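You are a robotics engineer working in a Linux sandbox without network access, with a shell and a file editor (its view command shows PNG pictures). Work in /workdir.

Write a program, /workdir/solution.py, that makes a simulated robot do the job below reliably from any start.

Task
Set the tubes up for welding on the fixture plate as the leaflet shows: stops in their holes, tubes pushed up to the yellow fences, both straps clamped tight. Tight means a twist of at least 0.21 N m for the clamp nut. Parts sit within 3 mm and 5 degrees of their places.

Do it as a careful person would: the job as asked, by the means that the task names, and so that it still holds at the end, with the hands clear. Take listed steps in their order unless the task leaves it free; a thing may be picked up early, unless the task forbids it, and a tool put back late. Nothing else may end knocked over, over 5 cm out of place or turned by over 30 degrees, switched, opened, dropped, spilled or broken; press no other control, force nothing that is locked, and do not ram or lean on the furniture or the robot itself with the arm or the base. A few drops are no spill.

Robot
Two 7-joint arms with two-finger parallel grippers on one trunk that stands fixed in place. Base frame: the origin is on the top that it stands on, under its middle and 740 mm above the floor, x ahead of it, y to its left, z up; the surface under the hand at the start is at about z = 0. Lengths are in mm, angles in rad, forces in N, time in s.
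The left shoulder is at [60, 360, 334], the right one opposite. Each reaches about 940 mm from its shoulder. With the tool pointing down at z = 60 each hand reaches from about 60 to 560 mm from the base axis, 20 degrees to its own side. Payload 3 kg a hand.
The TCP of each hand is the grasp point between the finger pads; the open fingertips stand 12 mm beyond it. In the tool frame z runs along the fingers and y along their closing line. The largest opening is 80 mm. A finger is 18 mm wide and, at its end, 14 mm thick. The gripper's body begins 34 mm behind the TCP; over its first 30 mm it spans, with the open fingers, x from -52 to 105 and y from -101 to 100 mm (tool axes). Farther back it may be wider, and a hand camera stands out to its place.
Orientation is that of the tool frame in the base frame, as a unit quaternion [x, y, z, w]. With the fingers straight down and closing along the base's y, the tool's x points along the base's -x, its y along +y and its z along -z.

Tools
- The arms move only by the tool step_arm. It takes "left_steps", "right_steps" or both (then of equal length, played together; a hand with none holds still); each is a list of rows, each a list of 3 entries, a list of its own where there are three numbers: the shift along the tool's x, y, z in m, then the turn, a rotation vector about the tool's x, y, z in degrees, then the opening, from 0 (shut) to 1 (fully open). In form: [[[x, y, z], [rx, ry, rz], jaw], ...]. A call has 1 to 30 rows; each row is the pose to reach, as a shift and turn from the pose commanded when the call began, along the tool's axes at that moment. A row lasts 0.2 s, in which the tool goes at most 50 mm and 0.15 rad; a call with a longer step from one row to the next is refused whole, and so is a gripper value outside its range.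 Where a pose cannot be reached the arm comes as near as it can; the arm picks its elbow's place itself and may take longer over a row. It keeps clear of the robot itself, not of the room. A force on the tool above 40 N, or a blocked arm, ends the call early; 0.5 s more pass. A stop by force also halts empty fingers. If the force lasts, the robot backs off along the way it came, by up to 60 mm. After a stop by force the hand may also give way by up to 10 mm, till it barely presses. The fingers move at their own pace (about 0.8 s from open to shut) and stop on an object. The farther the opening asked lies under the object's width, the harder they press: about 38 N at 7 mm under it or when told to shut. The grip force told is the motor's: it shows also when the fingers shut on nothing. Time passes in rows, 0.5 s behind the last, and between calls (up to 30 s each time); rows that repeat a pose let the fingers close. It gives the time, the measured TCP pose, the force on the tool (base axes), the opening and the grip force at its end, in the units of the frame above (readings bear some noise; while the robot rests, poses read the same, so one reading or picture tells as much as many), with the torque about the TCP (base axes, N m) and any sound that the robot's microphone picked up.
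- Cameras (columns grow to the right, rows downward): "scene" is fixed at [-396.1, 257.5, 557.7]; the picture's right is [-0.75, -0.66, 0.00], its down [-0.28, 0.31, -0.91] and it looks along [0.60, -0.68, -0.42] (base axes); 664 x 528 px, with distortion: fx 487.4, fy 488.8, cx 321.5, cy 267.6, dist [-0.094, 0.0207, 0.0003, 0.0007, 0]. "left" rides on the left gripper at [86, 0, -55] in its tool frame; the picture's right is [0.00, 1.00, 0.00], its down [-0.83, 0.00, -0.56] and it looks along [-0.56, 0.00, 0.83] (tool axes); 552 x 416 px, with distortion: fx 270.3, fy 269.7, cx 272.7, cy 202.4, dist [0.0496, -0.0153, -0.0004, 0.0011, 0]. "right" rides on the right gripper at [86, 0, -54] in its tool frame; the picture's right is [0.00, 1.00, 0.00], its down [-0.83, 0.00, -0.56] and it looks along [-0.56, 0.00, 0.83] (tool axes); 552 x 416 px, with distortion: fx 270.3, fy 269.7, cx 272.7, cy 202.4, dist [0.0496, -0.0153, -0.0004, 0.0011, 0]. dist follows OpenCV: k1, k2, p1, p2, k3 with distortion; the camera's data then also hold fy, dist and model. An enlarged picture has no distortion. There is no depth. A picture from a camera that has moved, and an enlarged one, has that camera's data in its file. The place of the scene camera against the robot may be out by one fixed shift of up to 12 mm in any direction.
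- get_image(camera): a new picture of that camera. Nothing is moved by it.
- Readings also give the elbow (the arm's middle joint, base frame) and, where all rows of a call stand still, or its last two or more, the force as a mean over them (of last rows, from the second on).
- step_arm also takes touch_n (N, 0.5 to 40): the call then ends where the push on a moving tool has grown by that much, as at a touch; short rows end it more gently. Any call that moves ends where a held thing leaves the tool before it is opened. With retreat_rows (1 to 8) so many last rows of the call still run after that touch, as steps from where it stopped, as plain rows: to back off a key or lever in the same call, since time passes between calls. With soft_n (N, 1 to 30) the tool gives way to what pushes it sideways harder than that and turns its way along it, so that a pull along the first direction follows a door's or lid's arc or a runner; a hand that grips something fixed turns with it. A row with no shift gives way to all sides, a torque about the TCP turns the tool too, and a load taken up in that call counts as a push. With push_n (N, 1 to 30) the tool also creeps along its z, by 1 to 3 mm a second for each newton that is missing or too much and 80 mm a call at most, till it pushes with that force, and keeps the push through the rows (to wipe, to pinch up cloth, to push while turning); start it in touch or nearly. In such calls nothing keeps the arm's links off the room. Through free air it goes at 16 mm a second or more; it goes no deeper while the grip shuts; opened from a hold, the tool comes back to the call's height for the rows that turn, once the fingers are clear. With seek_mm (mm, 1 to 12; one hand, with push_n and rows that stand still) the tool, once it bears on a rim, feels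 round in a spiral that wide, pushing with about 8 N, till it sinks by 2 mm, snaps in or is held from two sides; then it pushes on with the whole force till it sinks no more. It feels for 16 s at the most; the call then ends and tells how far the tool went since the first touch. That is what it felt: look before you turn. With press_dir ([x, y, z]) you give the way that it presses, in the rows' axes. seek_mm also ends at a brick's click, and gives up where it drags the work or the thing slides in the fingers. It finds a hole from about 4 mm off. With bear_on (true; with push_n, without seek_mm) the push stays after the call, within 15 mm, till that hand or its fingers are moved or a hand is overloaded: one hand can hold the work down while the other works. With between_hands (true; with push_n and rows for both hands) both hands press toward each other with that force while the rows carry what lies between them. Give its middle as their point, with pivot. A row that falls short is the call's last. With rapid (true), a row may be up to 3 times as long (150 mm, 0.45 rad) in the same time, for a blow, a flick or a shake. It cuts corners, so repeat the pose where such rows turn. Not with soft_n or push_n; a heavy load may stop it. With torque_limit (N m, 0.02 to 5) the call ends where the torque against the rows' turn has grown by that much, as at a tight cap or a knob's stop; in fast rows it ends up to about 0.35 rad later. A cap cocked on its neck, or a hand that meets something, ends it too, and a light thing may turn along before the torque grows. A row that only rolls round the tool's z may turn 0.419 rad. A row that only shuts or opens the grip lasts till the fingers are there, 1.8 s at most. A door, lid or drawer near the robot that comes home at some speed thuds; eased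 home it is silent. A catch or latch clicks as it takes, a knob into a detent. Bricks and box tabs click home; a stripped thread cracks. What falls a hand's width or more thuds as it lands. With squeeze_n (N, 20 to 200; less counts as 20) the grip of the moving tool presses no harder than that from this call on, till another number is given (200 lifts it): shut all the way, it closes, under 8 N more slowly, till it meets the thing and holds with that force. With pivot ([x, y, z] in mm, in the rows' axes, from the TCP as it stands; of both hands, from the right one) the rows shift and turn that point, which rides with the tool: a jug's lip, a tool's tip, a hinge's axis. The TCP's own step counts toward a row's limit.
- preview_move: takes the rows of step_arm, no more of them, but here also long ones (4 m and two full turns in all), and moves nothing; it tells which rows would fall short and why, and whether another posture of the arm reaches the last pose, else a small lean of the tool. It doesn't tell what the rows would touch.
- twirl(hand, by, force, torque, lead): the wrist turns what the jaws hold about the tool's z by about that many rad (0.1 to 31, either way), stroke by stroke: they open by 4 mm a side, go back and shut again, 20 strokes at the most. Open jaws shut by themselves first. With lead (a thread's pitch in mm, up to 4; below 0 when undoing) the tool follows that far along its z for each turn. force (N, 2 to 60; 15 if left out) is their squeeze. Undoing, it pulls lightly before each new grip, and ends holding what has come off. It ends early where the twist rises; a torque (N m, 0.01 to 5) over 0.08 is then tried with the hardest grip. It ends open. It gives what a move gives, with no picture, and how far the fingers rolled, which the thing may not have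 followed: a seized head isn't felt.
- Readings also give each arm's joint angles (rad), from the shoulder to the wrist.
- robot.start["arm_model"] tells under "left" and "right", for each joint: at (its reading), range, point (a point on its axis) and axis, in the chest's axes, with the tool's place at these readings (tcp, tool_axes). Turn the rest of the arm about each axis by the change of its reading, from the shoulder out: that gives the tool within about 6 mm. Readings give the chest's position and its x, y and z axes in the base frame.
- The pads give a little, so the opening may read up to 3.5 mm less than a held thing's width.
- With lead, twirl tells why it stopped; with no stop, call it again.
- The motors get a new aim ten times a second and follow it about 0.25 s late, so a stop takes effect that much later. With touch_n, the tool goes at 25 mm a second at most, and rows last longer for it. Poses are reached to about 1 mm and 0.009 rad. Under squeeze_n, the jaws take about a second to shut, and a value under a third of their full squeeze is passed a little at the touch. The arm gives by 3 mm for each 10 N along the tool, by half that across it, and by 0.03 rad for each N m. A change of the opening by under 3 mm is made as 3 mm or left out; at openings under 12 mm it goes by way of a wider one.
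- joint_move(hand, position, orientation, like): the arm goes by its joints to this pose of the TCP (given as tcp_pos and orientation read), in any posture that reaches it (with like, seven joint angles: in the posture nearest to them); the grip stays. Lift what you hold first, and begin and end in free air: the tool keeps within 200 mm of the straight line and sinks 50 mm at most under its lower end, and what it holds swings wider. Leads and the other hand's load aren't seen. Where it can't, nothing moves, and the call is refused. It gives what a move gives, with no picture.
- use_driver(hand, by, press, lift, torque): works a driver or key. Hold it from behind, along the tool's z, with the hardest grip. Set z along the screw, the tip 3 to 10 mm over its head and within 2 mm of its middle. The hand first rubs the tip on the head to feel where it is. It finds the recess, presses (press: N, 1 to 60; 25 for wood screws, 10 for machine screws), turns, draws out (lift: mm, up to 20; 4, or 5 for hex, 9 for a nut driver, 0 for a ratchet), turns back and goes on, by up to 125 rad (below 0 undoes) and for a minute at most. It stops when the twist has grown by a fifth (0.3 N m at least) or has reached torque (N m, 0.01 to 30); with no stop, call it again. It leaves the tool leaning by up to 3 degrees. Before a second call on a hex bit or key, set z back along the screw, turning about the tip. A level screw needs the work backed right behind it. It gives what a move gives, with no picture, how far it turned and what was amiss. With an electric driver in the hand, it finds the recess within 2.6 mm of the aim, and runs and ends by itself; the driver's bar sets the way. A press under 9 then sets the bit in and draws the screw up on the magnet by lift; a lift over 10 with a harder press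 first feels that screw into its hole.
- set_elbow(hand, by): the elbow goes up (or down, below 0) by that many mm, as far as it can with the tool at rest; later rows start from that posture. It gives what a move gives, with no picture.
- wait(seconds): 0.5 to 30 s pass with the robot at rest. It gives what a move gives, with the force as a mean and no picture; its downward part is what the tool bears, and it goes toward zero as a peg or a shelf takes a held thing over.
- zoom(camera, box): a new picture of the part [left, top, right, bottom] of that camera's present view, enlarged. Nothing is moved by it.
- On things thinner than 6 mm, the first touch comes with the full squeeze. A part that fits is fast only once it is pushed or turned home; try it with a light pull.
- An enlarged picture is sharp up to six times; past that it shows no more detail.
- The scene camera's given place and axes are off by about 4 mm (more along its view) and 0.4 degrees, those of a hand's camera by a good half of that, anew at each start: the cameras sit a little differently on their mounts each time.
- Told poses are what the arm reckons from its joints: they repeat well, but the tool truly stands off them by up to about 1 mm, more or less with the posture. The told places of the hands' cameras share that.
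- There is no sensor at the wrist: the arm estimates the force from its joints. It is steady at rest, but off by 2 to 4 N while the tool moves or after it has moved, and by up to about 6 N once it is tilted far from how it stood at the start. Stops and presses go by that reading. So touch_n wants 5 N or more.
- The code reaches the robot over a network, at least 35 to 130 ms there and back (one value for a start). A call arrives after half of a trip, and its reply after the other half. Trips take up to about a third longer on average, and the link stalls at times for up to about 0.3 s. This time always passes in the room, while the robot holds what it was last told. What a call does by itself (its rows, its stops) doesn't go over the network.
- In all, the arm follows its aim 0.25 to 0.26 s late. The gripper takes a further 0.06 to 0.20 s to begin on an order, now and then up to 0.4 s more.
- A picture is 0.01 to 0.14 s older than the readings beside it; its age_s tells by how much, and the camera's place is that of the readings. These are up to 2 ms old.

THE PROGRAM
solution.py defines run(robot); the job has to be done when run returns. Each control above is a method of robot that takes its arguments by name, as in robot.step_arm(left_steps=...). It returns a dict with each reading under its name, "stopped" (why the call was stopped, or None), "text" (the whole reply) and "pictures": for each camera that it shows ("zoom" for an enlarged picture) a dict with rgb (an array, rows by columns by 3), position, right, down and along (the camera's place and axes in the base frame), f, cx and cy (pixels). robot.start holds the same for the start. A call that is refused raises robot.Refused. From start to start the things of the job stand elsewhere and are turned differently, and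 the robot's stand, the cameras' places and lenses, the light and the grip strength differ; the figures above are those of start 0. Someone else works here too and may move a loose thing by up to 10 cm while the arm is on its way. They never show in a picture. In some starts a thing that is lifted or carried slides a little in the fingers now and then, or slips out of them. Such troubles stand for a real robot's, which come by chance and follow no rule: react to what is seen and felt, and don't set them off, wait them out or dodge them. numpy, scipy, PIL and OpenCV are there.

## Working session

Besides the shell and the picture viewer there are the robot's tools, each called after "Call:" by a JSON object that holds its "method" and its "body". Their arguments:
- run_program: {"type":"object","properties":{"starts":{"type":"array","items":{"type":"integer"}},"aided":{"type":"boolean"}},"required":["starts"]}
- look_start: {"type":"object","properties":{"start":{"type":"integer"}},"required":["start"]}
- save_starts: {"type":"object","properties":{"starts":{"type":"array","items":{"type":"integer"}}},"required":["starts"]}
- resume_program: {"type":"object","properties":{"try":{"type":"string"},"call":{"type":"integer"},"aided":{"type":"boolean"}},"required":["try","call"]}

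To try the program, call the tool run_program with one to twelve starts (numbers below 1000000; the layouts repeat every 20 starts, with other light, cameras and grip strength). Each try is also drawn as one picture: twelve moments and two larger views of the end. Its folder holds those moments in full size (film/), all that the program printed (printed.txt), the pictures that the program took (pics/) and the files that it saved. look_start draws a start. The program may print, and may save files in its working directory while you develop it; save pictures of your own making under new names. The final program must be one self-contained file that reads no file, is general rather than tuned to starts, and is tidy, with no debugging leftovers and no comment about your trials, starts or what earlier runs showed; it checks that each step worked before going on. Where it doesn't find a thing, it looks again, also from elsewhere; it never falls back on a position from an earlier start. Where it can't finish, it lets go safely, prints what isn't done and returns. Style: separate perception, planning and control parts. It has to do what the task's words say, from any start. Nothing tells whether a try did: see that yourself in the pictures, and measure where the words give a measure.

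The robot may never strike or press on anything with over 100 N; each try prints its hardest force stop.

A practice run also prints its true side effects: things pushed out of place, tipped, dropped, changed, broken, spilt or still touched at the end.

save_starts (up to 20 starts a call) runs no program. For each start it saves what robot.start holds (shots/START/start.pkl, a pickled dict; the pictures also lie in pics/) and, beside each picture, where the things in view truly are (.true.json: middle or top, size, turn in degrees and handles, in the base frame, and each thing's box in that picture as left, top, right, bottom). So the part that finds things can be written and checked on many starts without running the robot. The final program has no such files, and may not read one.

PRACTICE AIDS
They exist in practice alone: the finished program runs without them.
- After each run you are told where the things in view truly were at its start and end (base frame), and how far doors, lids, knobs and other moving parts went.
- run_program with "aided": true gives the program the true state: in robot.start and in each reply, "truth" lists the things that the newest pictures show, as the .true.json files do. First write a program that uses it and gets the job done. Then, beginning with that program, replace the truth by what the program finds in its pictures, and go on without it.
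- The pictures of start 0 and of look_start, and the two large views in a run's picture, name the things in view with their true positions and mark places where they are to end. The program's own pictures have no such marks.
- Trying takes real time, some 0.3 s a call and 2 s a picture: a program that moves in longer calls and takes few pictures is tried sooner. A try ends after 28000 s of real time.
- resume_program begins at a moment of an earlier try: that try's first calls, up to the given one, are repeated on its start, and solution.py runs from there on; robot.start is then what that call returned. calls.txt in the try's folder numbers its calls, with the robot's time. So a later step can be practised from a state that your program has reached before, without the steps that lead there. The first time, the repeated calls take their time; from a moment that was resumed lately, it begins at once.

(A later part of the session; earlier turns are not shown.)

Call:
{"method": "run_program", "body": {"starts": [300,301,302,303,304,305,306,307,308,309,318,319]}}

```text
start 300: the program ran to its end; ended at 1600 s after 778 calls; force stops 0; side effects: none; picture: runs/061_start300/film.png
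truly, at the start (base frame, mm): long tube middle [454.0, -92.0, 13.0], turned 9.0 degrees; long tube middle [318.0, -186.0, 13.0], turned 1.0 degrees; short tube middle [191.0, -261.0, 13.0], turned -8.0 degrees; short tube middle [404.0, -257.0, 13.0], turned -177.0 degrees; short tube middle [515.0, -806.0, 13.0], turned 179.0 degrees; round stop middle [87.0, -527.0, 17.0], turned -150.0 degrees; round stop middle [168.0, -803.0, 17.0], turned -122.0 degrees; round stop middle [37.0, -731.0, 17.0], turned -91.0 degrees; round stop middle [163.0, -556.0, 17.0], turned -136.0 degrees; round stop middle [93.0, -780.0, 17.0], turned 41.0 degrees; round stop middle [68.0, -592.0, 17.0], turned -51.0 degrees; clamp strap middle [458.0, -704.0, 6.0], turned -85.0 degrees; clamp strap middle [415.0, -752.0, 6.0], turned -92.0 degrees; clamp nut middle [491.0, -436.0, 6.0], turned -119.0 degrees; clamp nut middle [472.0, -543.0, 6.0], turned 152.0 degrees; rubber glide middle [486.0, -6.0, 6.0], turned -90.0 degrees
truly, at the end (base frame, mm): long tube middle [390.0, -465.0, 33.0], turned -90.0 degrees; long tube middle [241.0, -465.0, 33.0], turned 90.0 degrees; short tube middle [316.0, -440.0, 33.0], turned 0.0 degrees; short tube middle [316.0, -340.0, 33.0], turned 180.0 degrees; short tube middle [316.0, -589.0, 33.0], turned 0.0 degrees; round stop middle [315.0, -615.0, 26.0], turned -75.0 degrees; round stop middle [315.0, -415.0, 26.0], turned 28.0 degrees; round stop middle [215.0, -365.0, 26.0], turned 44.0 degrees; round stop middle [315.0, -565.0, 26.0], turned -121.0 degrees; round stop middle [215.0, -565.0, 26.0], turned 41.0 degrees; round stop middle [315.0, -465.0, 26.0], turned -140.0 degrees; clamp strap middle [315.0, -366.0, 51.0], turned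 -89.0 degrees; clamp strap middle [316.0, -515.0, 51.0], turned 90.0 degrees; clamp nut middle [315.0, -365.0, 63.0], turned 108.0 degrees; clamp nut middle [315.0, -515.0, 63.0], turned 89.0 degrees; stop block middle [260.0, -765.0, 9.0], turned -90.0 degrees
The tubes are set up and both straps are clamped.

start 301: the program ran to its end; ended at 1642 s after 857 calls; force stops 0; side effects: none; picture: runs/061_start301/film.png
truly, at the start (base frame, mm): long tube middle [525.0, -3.0, 13.0], turned -178.0 degrees; long tube middle [365.0, -60.0, 13.0], turned 0.0 degrees; short tube middle [184.0, -111.0, 13.0], turned -179.0 degrees; short tube middle [371.0, -148.0, 13.0], turned -24.0 degrees; short tube middle [398.0, -722.0, 13.0], turned -36.0 degrees; round stop middle [381.0, -640.0, 17.0], turned 90.0 degrees; round stop middle [82.0, -707.0, 17.0], turned -3.0 degrees; round stop middle [475.0, -364.0, 17.0], turned 6.0 degrees; round stop middle [340.0, -574.0, 12.0], turned 2.0 degrees; clamp strap middle [425.0, -601.0, 6.0], turned -89.0 degrees; clamp strap middle [502.0, -648.0, 6.0], turned -89.0 degrees; clamp nut middle [464.0, -277.0, 6.0], turned -140.0 degrees; clamp nut middle [471.0, -506.0, 6.0], turned 43.0 degrees; rubber glide middle [486.0, 94.0, 6.0], turned -90.0 degrees; rubber glide middle [414.0, 94.0, 6.0], turned -90.0 degrees; stop block middle [260.0, -665.0, 9.0], turned -90.0 degrees
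truly, at the end (base frame, mm): long tube middle [241.0, -365.0, 33.0], turned -90.0 degrees; long tube middle [390.0, -366.0, 33.0], turned -90.0 degrees; short tube middle [316.0, -340.0, 33.0], turned 180.0 degrees; short tube middle [316.0, -240.0, 33.0], turned 180.0 degrees; short tube middle [316.0, -490.0, 33.0], turned 180.0 degrees; round stop middle [215.0, -465.0, 26.0], turned 0.0 degrees; round stop middle [315.0, -315.0, 26.0], turned 147.0 degrees; round stop middle [315.0, -465.0, 26.0], turned -49.0 degrees; round stop middle [215.0, -265.0, 26.0], turned -114.0 degrees; round stop middle [315.0, -515.0, 26.0], turned -121.0 degrees; round stop middle [315.0, -365.0, 26.0], turned -48.0 degrees; clamp strap middle [315.0, -265.0, 51.0], turned -90.0 degrees; clamp strap middle [315.0, -415.0, 51.0], turned -90.0 degrees; clamp nut middle [315.0, -265.0, 63.0], turned 115.0 degrees; clamp nut middle [315.0, -415.0, 63.0], turned 26.0 degrees; stop block middle [260.0, -665.0, 9.0], turned -90.0 degrees
The tubes are set up and both straps are clamped.

start 302: the program ran to its end; ended at 1373 s after 732 calls; force stops 0; side effects: none; picture: runs/061_start302/film.png
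truly, at the start (base frame, mm): long tube middle [398.0, 6.0, 13.0], turned -172.0 degrees; long tube middle [372.0, -67.0, 13.0], turned -1.0 degrees; short tube middle [381.0, -138.0, 13.0], turned 23.0 degrees; short tube middle [474.0, -362.0, 13.0], turned 75.0 degrees; short tube middle [99.0, -694.0, 13.0], turned 82.0 degrees; round stop middle [347.0, -645.0, 17.0], turned -121.0 degrees; round stop middle [421.0, -598.0, 17.0], turned -136.0 degrees; round stop middle [341.0, -706.0, 17.0], turned -163.0 degrees; round stop middle [368.0, -578.0, 17.0], turned 43.0 degrees; round stop middle [164.0, -726.0, 17.0], turned 57.0 degrees; round stop middle [131.0, -444.0, 17.0], turned 119.0 degrees; clamp strap middle [414.0, -768.0, 6.0], turned -90.0 degrees; clamp strap middle [571.0, -646.0, 6.0], turned -93.0 degrees; clamp nut middle [469.0, -586.0, 6.0], turned -179.0 degrees; clamp nut middle [487.0, -503.0, 6.0], turned -128.0 degrees; rubber glide middle [486.0, 94.0, 6.0], turned -90.0 degrees
truly, at the end (base frame, mm): long tube middle [241.0, -365.0, 33.0], turned -90.0 degrees; long tube middle [390.0, -365.0, 33.0], turned -90.0 degrees; short tube middle [316.0, -240.0, 33.0], turned 0.0 degrees; short tube middle [316.0, -490.0, 33.0], turned -180.0 degrees; short tube middle [316.0, -340.0, 33.0], turned 0.0 degrees; round stop middle [215.0, -465.0, 26.0], turned 149.0 degrees; round stop middle [315.0, -315.0, 26.0], turned -105.0 degrees; round stop middle [315.0, -465.0, 26.0], turned 2.0 degrees; round stop middle [215.0, -265.0, 26.0], turned -137.0 degrees; round stop middle [315.0, -365.0, 26.0], turned 163.0 degrees; round stop middle [315.0, -515.0, 26.0], turned 29.0 degrees; clamp strap middle [315.0, -415.0, 51.0], turned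 -90.0 degrees; clamp strap middle [316.0, -264.0, 51.0], turned 90.0 degrees; clamp nut middle [315.0, -415.0, 63.0], turned 24.0 degrees; clamp nut middle [315.0, -265.0, 63.0], turned 142.0 degrees; stop block middle [260.0, -665.0, 9.0], turned -90.0 degrees
The tubes are set up and both straps are clamped.

start 303: the program ran to its end; ended at 1675 s after 899 calls; force stops 0; side effects: none; picture: runs/061_start303/film.png
truly, at the start (base frame, mm): long tube middle [443.0, 79.0, 13.0], turned -2.0 degrees; long tube middle [472.0, -50.0, 13.0], turned -7.0 degrees; short tube middle [158.0, -92.0, 13.0], turned -14.0 degrees; short tube middle [493.0, -260.0, 13.0], turned 69.0 degrees; short tube middle [370.0, -725.0, 13.0], turned -176.0 degrees; round stop middle [99.0, -710.0, 17.0], turned -94.0 degrees; round stop middle [169.0, -373.0, 17.0], turned 69.0 degrees; round stop middle [450.0, -452.0, 17.0], turned 46.0 degrees; clamp strap middle [439.0, -554.0, 6.0], turned -91.0 degrees; clamp strap middle [411.0, -603.0, 6.0], turned -89.0 degrees; clamp nut middle [490.0, -681.0, 6.0], turned 6.0 degrees; clamp nut middle [506.0, -503.0, 6.0], turned 158.0 degrees; welding leaflet middle [645.0, -382.0, 133.0], turned -89.0 degrees; rubber glide middle [486.0, 216.0, 6.0], turned -90.0 degrees
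truly, at the end (base frame, mm): long tube middle [241.0, -315.0, 33.0], turned -90.0 degrees; long tube middle [390.0, -315.0, 33.0], turned 90.0 degrees; short tube middle [316.0, -190.0, 33.0], turned 180.0 degrees; short tube middle [316.0, -290.0, 33.0], turned -180.0 degrees; short tube middle [316.0, -440.0, 33.0], turned -180.0 degrees; round stop middle [315.0, -265.0, 26.0], turned -10.0 degrees; round stop middle [315.0, -315.0, 26.0], turned 84.0 degrees; round stop middle [215.0, -215.0, 26.0], turned -162.0 degrees; round stop middle [215.0, -415.0, 26.0], turned 4.0 degrees; round stop middle [315.0, -415.0, 26.0], turned 75.0 degrees; round stop middle [315.0, -465.0, 26.0], turned 49.0 degrees; clamp strap middle [316.0, -365.0, 51.0], turned -90.0 degrees; clamp strap middle [316.0, -215.0, 51.0], turned -90.0 degrees; clamp nut middle [315.0, -365.0, 63.0], turned -21.0 degrees; clamp nut middle [315.0, -215.0, 63.0], turned -174.0 degrees; stop block middle [260.0, -615.0, 9.0], turned -90.0 degrees
The tubes are set up and both straps are clamped.

start 304: the program ran to its end; ended at 1385 s after 703 calls; force stops 0; side effects: none; picture: runs/061_start304/film.png
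truly, at the start (base frame, mm): long tube middle [341.0, -199.0, 13.0], turned -5.0 degrees; long tube middle [365.0, -260.0, 13.0], turned 0.0 degrees; short tube middle [297.0, -352.0, 13.0], turned 8.0 degrees; short tube middle [484.0, -421.0, 13.0], turned -94.0 degrees; short tube middle [478.0, -823.0, 13.0], turned 9.0 degrees; round stop middle [165.0, -470.0, 17.0], turned 124.0 degrees; round stop middle [442.0, -677.0, 17.0], turned -75.0 degrees; round stop middle [583.0, -907.0, 17.0], turned 21.0 degrees; round stop middle [100.0, -530.0, 17.0], turned 119.0 degrees; round stop middle [96.0, -789.0, 17.0], turned -29.0 degrees; round stop middle [418.0, -982.0, 17.0], turned 156.0 degrees; clamp strap middle [266.0, -755.0, 6.0], turned -90.0 degrees; clamp strap middle [93.0, -656.0, 6.0], turned 12.0 degrees; clamp nut middle [448.0, -323.0, 6.0], turned -10.0 degrees; clamp nut middle [490.0, -581.0, 6.0], turned 43.0 degrees; rubber glide middle [486.0, -34.0, 6.0], turned -90.0 degrees
truly, at the end (base frame, mm): long tube middle [241.0, -565.0, 33.0], turned -90.0 degrees; long tube middle [390.0, -565.0, 33.0], turned -90.0 degrees; short tube middle [316.0, -440.0, 33.0], turned 180.0 degrees; short tube middle [316.0, -690.0, 33.0], turned 180.0 degrees; short tube middle [316.0, -540.0, 33.0], turned 180.0 degrees; round stop middle [315.0, -565.0, 26.0], turned 19.0 degrees; round stop middle [215.0, -665.0, 26.0], turned -75.0 degrees; round stop middle [315.0, -665.0, 26.0], turned 126.0 degrees; round stop middle [315.0, -515.0, 26.0], turned -121.0 degrees; round stop middle [215.0, -465.0, 26.0], turned 105.0 degrees; round stop middle [315.0, -715.0, 26.0], turned -84.0 degrees; clamp strap middle [315.0, -615.0, 51.0], turned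 -90.0 degrees; clamp strap middle [315.0, -465.0, 51.0], turned 90.0 degrees; clamp nut middle [315.0, -465.0, 63.0], turned 61.0 degrees; clamp nut middle [315.0, -615.0, 63.0], turned 14.0 degrees; stop block middle [260.0, -865.0, 9.0], turned -90.0 degrees
The tubes are set up and both straps are clamped.

start 305: the program ran to its end; ended at 1503 s after 773 calls; force stops 1, the hardest at 40 N; side effects: none; picture: runs/061_start305/film.png
truly, at the start (base frame, mm): long tube middle [383.0, 13.0, 13.0], turned -10.0 degrees; long tube middle [358.0, -63.0, 13.0], turned -1.0 degrees; short tube middle [238.0, -151.0, 13.0], turned -134.0 degrees; short tube middle [475.0, -175.0, 13.0], turned 97.0 degrees; short tube middle [485.0, -751.0, 13.0], turned -12.0 degrees; round stop middle [419.0, -557.0, 17.0], turned 118.0 degrees; round stop middle [388.0, -687.0, 17.0], turned -84.0 degrees; round stop middle [364.0, -755.0, 17.0], turned -86.0 degrees; round stop middle [502.0, -364.0, 17.0], turned 5.0 degrees; clamp strap middle [423.0, -602.0, 6.0], turned -91.0 degrees; clamp strap middle [417.0, -647.0, 6.0], turned -90.0 degrees; clamp nut middle [479.0, -534.0, 6.0], turned 158.0 degrees; clamp nut middle [488.0, -287.0, 6.0], turned 33.0 degrees; rubber glide middle [486.0, 94.0, 6.0], turned -90.0 degrees; stop block middle [260.0, -665.0, 9.0], turned -90.0 degrees; welding leaflet middle [639.0, -357.0, 133.0], turned -92.0 degrees
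truly, at the end (base frame, mm): long tube middle [241.0, -365.0, 33.0], turned -90.0 degrees; long tube middle [390.0, -366.0, 33.0], turned -90.0 degrees; short tube middle [316.0, -341.0, 33.0], turned -180.0 degrees; short tube middle [316.0, -240.0, 33.0], turned 0.0 degrees; short tube middle [316.0, -489.0, 33.0], turned 0.0 degrees; round stop middle [215.0, -265.0, 26.0], turned -107.0 degrees; round stop middle [315.0, -365.0, 26.0], turned -99.0 degrees; round stop middle [315.0, -515.0, 26.0], turned 49.0 degrees; round stop middle [215.0, -465.0, 26.0], turned -145.0 degrees; round stop middle [315.0, -315.0, 26.0], turned 38.0 degrees; round stop middle [315.0, -465.0, 26.0], turned -141.0 degrees; clamp strap middle [315.0, -265.0, 51.0], turned -90.0 degrees; clamp strap middle [315.0, -415.0, 51.0], turned -90.0 degrees; clamp nut middle [315.0, -415.0, 63.0], turned 171.0 degrees; clamp nut middle [315.0, -265.0, 63.0], turned -78.0 degrees; stop block middle [260.0, -665.0, 9.0], turned -90.0 degrees
Looking again: the fingers met something beside the long tube at (369, -373).
Looking again: the long tube is not in the fingers.
The tubes are set up and both straps are clamped.

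start 306: the program ran to its end; ended at 1423 s after 745 calls; force stops 0; side effects: none; picture: runs/061_start306/film.png
truly, at the start (base frame, mm): long tube middle [308.0, -92.0, 13.0], turned -5.0 degrees; long tube middle [277.0, -167.0, 13.0], turned -176.0 degrees; short tube middle [343.0, -259.0, 13.0], turned 145.0 degrees; short tube middle [477.0, -391.0, 13.0], turned 56.0 degrees; short tube middle [110.0, -775.0, 13.0], turned 142.0 degrees; round stop middle [560.0, -742.0, 17.0], turned 32.0 degrees; round stop middle [335.0, -711.0, 17.0], turned 22.0 degrees; round stop middle [221.0, -881.0, 17.0], turned -41.0 degrees; round stop middle [499.0, -692.0, 17.0], turned -125.0 degrees; round stop middle [398.0, -711.0, 17.0], turned -71.0 degrees; round stop middle [151.0, -484.0, 17.0], turned -16.0 degrees; clamp strap middle [445.0, -634.0, 6.0], turned -1.0 degrees; clamp strap middle [438.0, -824.0, 6.0], turned -71.0 degrees; clamp nut middle [495.0, -494.0, 6.0], turned 4.0 degrees; clamp nut middle [508.0, -628.0, 6.0], turned 115.0 degrees; rubber glide middle [486.0, -6.0, 6.0], turned -90.0 degrees
truly, at the end (base frame, mm): long tube middle [390.0, -465.0, 33.0], turned -90.0 degrees; long tube middle [241.0, -465.0, 33.0], turned 90.0 degrees; short tube middle [316.0, -340.0, 33.0], turned 0.0 degrees; short tube middle [316.0, -590.0, 33.0], turned 180.0 degrees; short tube middle [316.0, -440.0, 33.0], turned 0.0 degrees; round stop middle [315.0, -565.0, 26.0], turned -44.0 degrees; round stop middle [215.0, -565.0, 26.0], turned 22.0 degrees; round stop middle [315.0, -615.0, 26.0], turned 76.0 degrees; round stop middle [315.0, -465.0, 26.0], turned -80.0 degrees; round stop middle [315.0, -415.0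, 26.0], turned -41.0 degrees; round stop middle [215.0, -365.0, 26.0], turned -46.0 degrees; clamp strap middle [316.0, -365.0, 51.0], turned 90.0 degrees; clamp strap middle [315.0, -516.0, 51.0], turned 90.0 degrees; clamp nut middle [315.0, -365.0, 63.0], turned 65.0 degrees; clamp nut middle [315.0, -515.0, 63.0], turned 78.0 degrees; stop block middle [260.0, -765.0, 9.0], turned -90.0 degrees
Looking again: the strap at (444, -635) is no longer there.
The tubes are set up and both straps are clamped.

start 307: the program ran to its end; ended at 1550 s after 796 calls; force stops 0; side effects: none; picture: runs/061_start307/film.png
truly, at the start (base frame, mm): long tube middle [503.0, -107.0, 13.0], turned 5.0 degrees; long tube middle [512.0, -182.0, 13.0], turned -2.0 degrees; short tube middle [207.0, -166.0, 13.0], turned 67.0 degrees; short tube middle [331.0, -258.0, 13.0], turned 3.0 degrees; short tube middle [405.0, -820.0, 13.0], turned 0.0 degrees; round stop middle [173.0, -469.0, 17.0], turned -62.0 degrees; round stop middle [145.0, -665.0, 17.0], turned -79.0 degrees; round stop middle [398.0, -868.0, 17.0], turned -49.0 degrees; round stop middle [127.0, -572.0, 17.0], turned -104.0 degrees; round stop middle [349.0, -754.0, 17.0], turned -69.0 degrees; round stop middle [67.0, -673.0, 17.0], turned -101.0 degrees; clamp strap middle [418.0, -665.0, 6.0], turned -86.0 degrees; clamp strap middle [520.0, -758.0, 6.0], turned -85.0 degrees; clamp nut middle [475.0, -535.0, 6.0], turned -29.0 degrees; clamp nut middle [479.0, -461.0, 6.0], turned 23.0 degrees; rubber glide middle [486.0, -6.0, 6.0], turned -90.0 degrees
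truly, at the end (base frame, mm): long tube middle [241.0, -465.0, 33.0], turned -90.0 degrees; long tube middle [390.0, -465.0, 33.0], turned 90.0 degrees; short tube middle [316.0, -340.0, 33.0], turned 0.0 degrees; short tube middle [316.0, -440.0, 33.0], turned 0.0 degrees; short tube middle [316.0, -590.0, 33.0], turned 180.0 degrees; round stop middle [315.0, -465.0, 26.0], turned -151.0 degrees; round stop middle [215.0, -565.0, 26.0], turned 146.0 degrees; round stop middle [315.0, -565.0, 26.0], turned 56.0 degrees; round stop middle [315.0, -415.0, 26.0], turned -164.0 degrees; round stop middle [315.0, -615.0, 26.0], turned 125.0 degrees; round stop middle [215.0, -365.0, 26.0], turned 4.0 degrees; clamp strap middle [315.0, -515.0, 51.0], turned 90.0 degrees; clamp strap middle [315.0, -365.0, 51.0], turned -90.0 degrees; clamp nut middle [315.0, -515.0, 63.0], turned -96.0 degrees; clamp nut middle [315.0, -365.0, 63.0], turned -122.0 degrees; stop block middle [260.0, -765.0, 9.0], turned -90.0 degrees
Looking again: the stop at (347, -755) is no longer there.
Looking again: the nut is not in the fingers.
The tubes are set up and both straps are clamped.

start 308: the program ran to its end; ended at 1404 s after 727 calls; force stops 0; side effects: none; picture: runs/061_start308/film.png
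truly, at the start (base frame, mm): long tube middle [274.0, -77.0, 13.0], turned -4.0 degrees; long tube middle [424.0, -150.0, 13.0], turned -1.0 degrees; short tube middle [203.0, -201.0, 13.0], turned -8.0 degrees; short tube middle [476.0, -257.0, 13.0], turned -90.0 degrees; short tube middle [517.0, -815.0, 13.0], turned 176.0 degrees; round stop middle [437.0, -503.0, 17.0], turned -78.0 degrees; round stop middle [468.0, -653.0, 17.0], turned 28.0 degrees; round stop middle [125.0, -576.0, 17.0], turned -82.0 degrees; round stop middle [112.0, -798.0, 17.0], turned -98.0 degrees; round stop middle [96.0, -621.0, 17.0], turned -3.0 degrees; round stop middle [159.0, -690.0, 17.0], turned 73.0 degrees; clamp strap middle [472.0, -713.0, 6.0], turned -87.0 degrees; clamp strap middle [412.0, -763.0, 6.0], turned -92.0 degrees; clamp nut middle [310.0, -255.0, 6.0], turned -17.0 degrees; clamp nut middle [450.0, -563.0, 6.0], turned -80.0 degrees; rubber glide middle [486.0, -6.0, 6.0], turned -90.0 degrees
truly, at the end (base frame, mm): long tube middle [390.0, -465.0, 33.0], turned -90.0 degrees; long tube middle [241.0, -465.0, 33.0], turned -90.0 degrees; short tube middle [316.0, -340.0, 33.0], turned 0.0 degrees; short tube middle [316.0, -440.0, 33.0], turned -180.0 degrees; short tube middle [316.0, -589.0, 33.0], turned 0.0 degrees; round stop middle [315.0, -615.0, 26.0], turned -49.0 degrees; round stop middle [315.0, -465.0, 26.0], turned 164.0 degrees; round stop middle [315.0, -565.0, 26.0], turned 98.0 degrees; round stop middle [215.0, -565.0, 26.0], turned 23.0 degrees; round stop middle [315.0, -415.0, 26.0], turned 27.0 degrees; round stop middle [215.0, -365.0, 26.0], turned -152.0 degrees; clamp strap middle [315.0, -515.0, 51.0], turned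 90.0 degrees; clamp strap middle [315.0, -365.0, 51.0], turned -90.0 degrees; clamp nut middle [315.0, -515.0, 63.0], turned -122.0 degrees; clamp nut middle [315.0, -365.0, 63.0], turned 143.0 degrees; stop block middle [260.0, -765.0, 9.0], turned -90.0 degrees
The tubes are set up and both straps are clamped.

start 309: the program ran to its end; ended at 1315 s after 702 calls; force stops 0; side effects: none; picture: runs/061_start309/film.png
truly, at the start (base frame, mm): long tube middle [557.0, -107.0, 13.0], turned 180.0 degrees; long tube middle [370.0, -154.0, 13.0], turned -1.0 degrees; short tube middle [247.0, -250.0, 13.0], turned -36.0 degrees; short tube middle [468.0, -286.0, 13.0], turned 89.0 degrees; short tube middle [68.0, -589.0, 13.0], turned -111.0 degrees; round stop middle [165.0, -483.0, 17.0], turned 49.0 degrees; round stop middle [81.0, -729.0, 17.0], turned 127.0 degrees; round stop middle [23.0, -763.0, 17.0], turned -98.0 degrees; round stop middle [106.0, -461.0, 17.0], turned -175.0 degrees; round stop middle [448.0, -754.0, 17.0], turned -128.0 degrees; round stop middle [206.0, -658.0, 17.0], turned 21.0 degrees; clamp strap middle [558.0, -759.0, 6.0], turned -46.0 degrees; clamp strap middle [439.0, -654.0, 6.0], turned -88.0 degrees; clamp nut middle [363.0, -771.0, 6.0], turned -110.0 degrees; clamp nut middle [497.0, -608.0, 6.0], turned 85.0 degrees; rubber glide middle [486.0, -6.0, 6.0], turned -90.0 degrees
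truly, at the end (base frame, mm): long tube middle [241.0, -465.0, 33.0], turned -90.0 degrees; long tube middle [390.0, -465.0, 33.0], turned 90.0 degrees; short tube middle [316.0, -589.0, 33.0], turned 0.0 degrees; short tube middle [316.0, -340.0, 33.0], turned 180.0 degrees; short tube middle [316.0, -440.0, 33.0], turned 0.0 degrees; round stop middle [315.0, -565.0, 26.0], turned -86.0 degrees; round stop middle [215.0, -365.0, 26.0], turned -98.0 degrees; round stop middle [215.0, -565.0, 26.0], turned -98.0 degrees; round stop middle [315.0, -615.0, 26.0], turned 125.0 degrees; round stop middle [315.0, -415.0, 26.0], turned 143.0 degrees; round stop middle [315.0, -465.0, 26.0], turned -39.0 degrees; clamp strap middle [315.0, -366.0, 51.0], turned 90.0 degrees; clamp strap middle [314.0, -515.0, 51.0], turned 90.0 degrees; clamp nut middle [315.0, -515.0, 63.0], turned -88.0 degrees; clamp nut middle [315.0, -365.0, 63.0], turned 146.0 degrees; stop block middle [260.0, -765.0, 9.0], turned -90.0 degrees
The tubes are set up and both straps are clamped.

start 318: the program ran to its end; ended at 1817 s after 976 calls; force stops 1, the hardest at 40 N; side effects: none; picture: runs/061_start318/film.png
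truly, at the start (base frame, mm): long tube middle [374.0, 4.0, 13.0], turned 1.0 degrees; long tube middle [294.0, -54.0, 13.0], turned 0.0 degrees; short tube middle [237.0, -153.0, 13.0], turned -157.0 degrees; short tube middle [423.0, -328.0, 13.0], turned -109.0 degrees; short tube middle [352.0, -716.0, 13.0], turned -1.0 degrees; round stop middle [411.0, -512.0, 17.0], turned -92.0 degrees; round stop middle [345.0, -581.0, 12.0], turned -1.0 degrees; round stop middle [400.0, -557.0, 17.0], turned 22.0 degrees; round stop middle [369.0, -656.0, 17.0], turned -157.0 degrees; round stop middle [296.0, -595.0, 17.0], turned -54.0 degrees; clamp strap middle [443.0, -603.0, 6.0], turned 91.0 degrees; clamp strap middle [430.0, -761.0, 6.0], turned -89.0 degrees; clamp nut middle [438.0, -177.0, 6.0], turned 94.0 degrees; clamp nut middle [438.0, -438.0, 6.0], turned -103.0 degrees; welding leaflet middle [580.0, -356.0, 133.0], turned -93.0 degrees; rubber glide middle [436.0, 94.0, 6.0], turned -90.0 degrees
truly, at the end (base frame, mm): long tube middle [191.0, -365.0, 33.0], turned 90.0 degrees; long tube middle [340.0, -366.0, 33.0], turned 90.0 degrees; short tube middle [266.0, -240.0, 33.0], turned 0.0 degrees; short tube middle [266.0, -340.0, 33.0], turned 0.0 degrees; short tube middle [266.0, -489.0, 33.0], turned 180.0 degrees; round stop middle [165.0, -465.0, 26.0], turned -16.0 degrees; round stop middle [265.0, -515.0, 26.0], turned 93.0 degrees; round stop middle [165.0, -265.0, 26.0], turned -141.0 degrees; round stop middle [265.0, -365.0, 26.0], turned -43.0 degrees; round stop middle [265.0, -465.0, 26.0], turned 143.0 degrees; round stop middle [265.0, -315.0, 26.0], turned 30.0 degrees; clamp strap middle [266.0, -264.0, 51.0], turned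 -90.0 degrees; clamp strap middle [266.0, -414.0, 51.0], turned 90.0 degrees; clamp nut middle [265.0, -415.0, 63.0], turned -162.0 degrees; clamp nut middle [265.0, -265.0, 63.0], turned 107.0 degrees; stop block middle [210.0, -665.0, 9.0], turned -90.0 degrees
Looking again: the stop is not in the fingers.
Looking again: the stop does not go down into its place.
The tubes are set up and both straps are clamped.

start 319: the program ran to its end; ended at 1896 s after 946 calls; force stops 0; side effects: none; picture: runs/061_start319/film.png
truly, at the start (base frame, mm): long tube middle [469.0, -81.0, 13.0], turned 0.0 degrees; long tube middle [231.0, -180.0, 13.0], turned -15.0 degrees; short tube middle [293.0, -270.0, 13.0], turned 5.0 degrees; short tube middle [446.0, -225.0, 13.0], turned 8.0 degrees; short tube middle [394.0, -848.0, 13.0], turned 165.0 degrees; round stop middle [270.0, -661.0, 17.0], turned -70.0 degrees; round stop middle [137.0, -619.0, 17.0], turned -23.0 degrees; round stop middle [210.0, -877.0, 17.0], turned -74.0 degrees; round stop middle [143.0, -435.0, 12.0], turned 93.0 degrees; round stop middle [623.0, -782.0, 17.0], turned -128.0 degrees; round stop middle [137.0, -794.0, 17.0], turned -163.0 degrees; clamp strap middle [423.0, -688.0, 6.0], turned -95.0 degrees; clamp strap middle [462.0, -760.0, 6.0], turned -87.0 degrees; clamp nut middle [475.0, -449.0, 6.0], turned -176.0 degrees; clamp nut middle [458.0, -526.0, 6.0], turned 73.0 degrees; rubber glide middle [486.0, -6.0, 6.0], turned -90.0 degrees
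truly, at the end (base frame, mm): long tube middle [241.0, -465.0, 33.0], turned -90.0 degrees; long tube middle [390.0, -466.0, 33.0], turned 90.0 degrees; short tube middle [316.0, -441.0, 33.0], turned 0.0 degrees; short tube middle [316.0, -340.0, 33.0], turned 180.0 degrees; short tube middle [316.0, -590.0, 33.0], turned 0.0 degrees; round stop middle [215.0, -365.0, 26.0], turned -25.0 degrees; round stop middle [315.0, -415.0, 26.0], turned 7.0 degrees; round stop middle [315.0, -565.0, 26.0], turned 77.0 degrees; round stop middle [315.0, -615.0, 26.0], turned 155.0 degrees; round stop middle [315.0, -465.0, 26.0], turned -141.0 degrees; round stop middle [215.0, -565.0, 26.0], turned -3.0 degrees; clamp strap middle [315.0, -365.0, 51.0], turned -90.0 degrees; clamp strap middle [315.0, -515.0, 51.0], turned 90.0 degrees; clamp nut middle [315.0, -365.0, 63.0], turned -108.0 degrees; clamp nut middle [315.0, -515.0, 63.0], turned 14.0 degrees; stop block middle [260.0, -765.0, 9.0], turned -90.0 degrees
Looking again: the stop is not in the fingers.
Looking again: the nut is not in the fingers.
Looking again: the nut is not in the fingers.
The tubes are set up and both straps are clamped.
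```

```bash
cd /workdir; for r in 305 318; do echo "== $r"; grep -n "PRINT Looking\|passed its" -B5 runs/061_start$r/log.txt | cut -c1-190; done; echo == 319;  grep -n "PRINT Looking" -B3 runs/061_start319/log.txt | cut -c1-150
```

```text
== 305
63- 317   descend gap 0.8 off [0.18 0.09] cmd [ 0.22 -0.19 -0.33] deg 0.37 F [ 0.3  0.  -1. ] 
64- 326   settle v27 long tube m 1.00 s 1.00 d [-0.06  0.85  0.  ] at [ 369.06 -372.83   32.57] e 1.00
65- 326   shift [-0.04 -0.04]
66- 326   inspect v27 long tube [-21.27  -8.22   0.  ] deg 0.30
67- 326 shove {} 0.0 the long tube at (369, -373) [-0.04  8.11 -0.  ] (370,-528,39.1 y-89 p0) cost 0.4
68: 336   play False [ 369.89 -527.84   57.89] want [ 369.88 -528.28   43.07] F [-0.1 -0.2  1.2] in row 12 : passed its limit at 40 N (the readings are from after the stop)
69- 337   play False [ 369.89 -527.84   57.8 ] want [ 369.88 -528.28   43.07] F [-0.1  0.6  0.6] in row 2 : changed by as much as was asked
70- 337   descend gap 18.7 off [0.02 0.45] cmd [ 0.02  0.45 18.73] deg 0.12 F [-0.1  0.6  0.6] in row 2 : changed by as much as was asked
71: 337 PRINT Looking again: the fingers met something beside the long tube at (369, -373).
--
90- 439 pick the long tube at (383, 14) cost 0.0 0.3 2.6 (383,14,20.1 y-9 p0) -> (269,-445,40.1 y89 p0) open 41.0 35.0
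91- 445   settle v37 long tube m 1.00 s 0.78 d [ 1.71 -0.66  0.  ] at [384.43  12.96  12.57] e 1.00
92- 450   descend gap -0.4 off [ 0.03 -0.22] cmd [-0.02 -0.18 -0.25] deg 0.35 F [ 0.6 -1.1  0.6] 
93- 453   picked w 25.2 F [ 0.5 -0.8 -3.6]
94- 456   swing False [ 0.28  0.35  0.34  2.29 -0.86  0.34  1.25] [ 0.27  0.37  0.4   2.32 -0.71  0.38  1.28] stopped (right hand): the held thing left the tool; the commanded pose is now th
95: 457 PRINT Looking again: the long tube is not in the fingers.
== 318
28- 185 == put_in stop [ -50.  -100.    11.5] ck4
29- 185 pick the stop at (400, -555) cost 0.6 0.2 0.2 (401,-555,28.9 y0 p15) -> (264,-364,37.4 y-74 p15) open 40.0 40.0
30- 193   settle v19 stop m 0.79 s 1.00 d [-0.61 -0.21 -0.  ] at [ 399.79 -554.96   23.02] e 0.60
31- 198   descend gap 0.3 off [ 0.18 -0.19] cmd [ 0.12  0.01 -0.  ] deg 0.36 F [ 0.2 -0.8  0.8] 
32- 201   play False [ 400.15 -554.66   83.96] want [ 400.69 -554.95   83.92] F [-0.3  0.2  0.4] in row 5 : the held thing left the tool
33: 202 PRINT Looking again: the stop is not in the fingers.
--
92- 409   descend gap 10.7 off [0.38 0.28] cmd [ 0.38  0.28 10.7 ] deg 0.37 F [-0.4 -0.3 -0.6] in row 7 : changed by as much as was asked
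93- 412   play False [ 263.88 -519.36   54.07] want [ 263.94 -518.77   43.87] F [-0.4 -0.6 -2.2] in row 6 : changed by as much as was asked
94- 412   descend gap 10.6 off [ 0.28 -0.73] cmd [ 0.28 -0.73 10.6 ] deg 0.40 F [-0.4 -0.6 -2.2] in row 6 : changed by as much as was asked
95- 414   play False [ 262.69 -520.67   54.17] want [ 262.42 -520.64   43.57] F [ 0.7 -0.1 -2.2] in row 7 : changed by as much as was asked
96- 414   descend gap 10.7 off [ 0.09 -0.65] cmd [ 0.09 -0.65 10.7 ] deg 0.30 F [ 0.7 -0.1 -2.2] in row 7 : changed by as much as was asked
97: 414 PRINT Looking again: the stop does not go down into its place.
--
144- 648   settle v51 long tube m 1.00 s 1.00 d [0.44 2.46 0.  ] at [ 220.53 -471.15   32.52] e 1.00
145- 648   shift [ 1.74 -0.81]
146- 648   inspect v51 long tube [  27.62 -107.      0.  ] deg -0.08
147- 648 shove {'firmly': False} 0.0 the long tube at (219, -470) [-0.34 99.96 -0.  ] (219,-631,39.0 y-179 p0) cost 0.8
148- 660   descend gap 0.1 off [ 0.19 -0.58] cmd [-0.05 -0.42 -0.44] deg 0.28 F [ 0.2 -0.8 -2.2] 
149: 664   play False [ 218.69 -554.6    39.77] want [ 218.97 -523.08   39.02] F [ 1.2 -3.3 -0.9] in row 22 : passed its limit at 40 N (the readings are from after the stop)
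== 319
13- 121   settle v15 stop m 0.98 s 1.00 d [-0.01  0.75 -0.  ] at [ 136.18 -794.19   23.32] e 0.60
14- 126   descend gap 0.3 off [-0.23  0.18] cmd [-0.07 -0.08  0.07] deg 0.19 F [ 0.4 -0.1  1.8] 
15- 129   picked w 22.7 F [-0.1 -0.5  0. ]
16: 138 PRINT Looking again: the stop is not in the fingers.
--
251-1154   settle v91 nut m 1.00 s 1.00 d [ 0.32 -0.86  0.  ] at [ 474.25 -450.33    6.32] e 0.60
252-1159   descend gap 0.3 off [ 0.38 -0.3 ] cmd [ 0.22 -0.1  -0.15] deg 0.19 F [-0.4 -0.1  2. ] 
253-1162   play False [ 474.56 -451.07   69.58] want [ 474.46 -450.43   69.32] F [ 0.1 -0.7 -0.4] in row 5 : the held thing left the tool
254:1164 PRINT Looking again: the nut is not in the fingers.
--
259-1197   settle v98 nut m 1.00 s 1.00 d [ 0.01 -0.48  0.  ] at [ 472.98 -437.34    6.32] e 0.60
260-1202   descend gap -0.2 off [-0.33 -0.34] cmd [-0.17  0.13  0.06] deg 0.34 F [ 0.3 -0.5  2. ] 
261-1205   play False [ 472.37 -437.03   57.76] want [ 472.81 -437.21   69.32] F [-0.8 -0.3  1. ] in row 4 : the held thing left the tool
262:1206 PRINT Looking again: the nut is not in the fingers.
```

```bash
cd /workdir; sed -n 72,74p runs/061_start305/log.txt | cut -c1-150; sed -n '2p;60,75p;80,83p;98,112p;150,154p' runs/061_start318/log.txt | grep -v "play False.*changed" | cut -c1-150
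```

```text
 361   review v33 True lo(-24.3,-37.9,0.2)
 361 stock v33 41s [0, 1, 3, 2, 2] plate [ 364.89 -265.07   20.07] clutter []
 394   settle v34 long tube m 1.00 s 1.00 d [ 0.23 -0.49  0.  ] at [ 366.26 -402.92   32.57] e 1.00
  53 == put_in stop [-150.     0.    11.5] ck1
 333   descend gap 0.3 off [-0.61 -0.11] cmd [-0.58 -0.37  0.55] deg 0.34 F [ 0.  -1.7 -0.5] 
 336 pick the stop at (67, -624) cost 2.3 1.4 0.0 (74,-617,18.8 y44 p54) -> (263,-520,41.0 y75 p-36) open 40.0 40.0
 345   settle v32 stop m 1.00 s 1.00 d [-1.72 -0.34  0.  ] at [  65.69 -624.45   12.02] e 0.60
 350   descend gap -0.0 off [0.01 0.41] cmd [-0.02  0.11  0.21] deg 0.17 F [ 0.8 -0.7  2. ] 
 353   picked w 22.4 F [ 1.5 -0.9  0.1]
 369   held v33 m 0.87 s 0.73 d [0.9  0.05 1.28] deg [-0.01 -0.06  0.01] e 0.60
 369   shift [0.17 0.87]
 373   descend gap 11.7 off [-0.33 -0.55] cmd [-0.33 -0.55 11.73] deg 0.21 F [-0.5 -1.  -1.7] in row 6 : changed by as much as was asked
 376   descend gap 11.3 off [-0.23 -0.15] cmd [-0.23 -0.15 11.33] deg 0.51 F [-1.1  0.  -1.3] in row 6 : changed by as much as was asked
 379   descend gap 11.6 off [ 0.47 -0.04] cmd [ 0.47 -0.04 11.63] deg 0.23 F [-0.5 -0.5 -1.1] in row 6 : changed by as much as was asked
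 382   descend gap 11.7 off [ 0.4  -0.18] cmd [ 0.4  -0.18 11.73] deg 0.23 F [ 0.3 -1.  -1.9] in row 6 : changed by as much as was asked
 390   descend gap 11.4 off [-0.09 -0.92] cmd [-0.09 -0.92 11.43] deg 0.39 F [-0.2 -2.2 -0.8] in row 6 : changed by as much as was asked
 392   held v34 m 0.71 s 0.73 d [0.33 0.03 0.57] deg [-0.01 -0.04  0.01] e 0.60
 392   shift [0.11 0.76]
 418   held v35 m 0.50 s 0.77 d [0.33 0.18 0.31] deg [-0.02  0.02  0.01] e 0.60
 418   shift [2.26 1.55]
 423   descend gap -0.3 off [0.35 0.07] cmd [-0.42 -0.06 -0.27] deg 0.43 F [ 1.   1.9 -2.3] 
 449   review v41 True 
 449 stock v41 69s [1, 2, 3, 2, 2] plate [ 313.69 -263.39   20.02] clutter []
 449 == put_in stop [ -50.  -250.    11.5] ck8
 449 pick the stop at (73, -622) cost 0.0 0.2 0.2 (73,-622,29.0 y14 p0) -> (265,-514,37.5 y30 p0) open 40.0 40.0
 492   settle v42 stop m 0.98 s 1.00 d [ 1.31  1.17 -0.  ] at [  74.19 -620.65   23.02] e 0.60
 497   descend gap 0.3 off [0.02 0.04] cmd [-0.5   0.15 -0.04] deg 0.12 F [ 0.7 -0.1 -0.1] 
 500   picked w 22.5 F [ 0.  -0.5 -0.6]
 502   held v43 m 0.81 s 0.54 d [-0.11  0.04 -0.08] deg [ 0.02 -0.02 -0.  ] e 0.60
 502   shift [0.01 0.71]
 508   descend gap 0.7 off [ 0.16 -0.01] cmd [-0.09  0.36 -0.11] deg 0.29 F [ 0.2 -3.1 -0.7] 
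 511 == put_in long tube [ 25.5 -99.5  12.5] ck9
 511 pick the long tube at (292, -51) cost 0.0 0.2 2.2 (292,-51,20.0 y0 p0) -> (319,-372,40.0 y90 p0) open 41.0 31.0
 664   creep left 32.72 cmd 32.72 deg 0.18 F [ 1.2 -3.3 -0.9]
 675   settle v52 long tube m 1.00 s 1.00 d [  2.1  -32.82   0.  ] at [ 220.55 -403.2    32.52] e 1.00
 675   shift [ 0.42 -0.69]
 675   inspect v52 long tube [ 29.28 -39.18  -0.  ] deg -0.10
 675 shove {'firmly': False} 0.0 the long tube at (220, -403) [-0.1  32.12 -0.  ] (221,-563,39.0 y0 p0) cost 0.6
```

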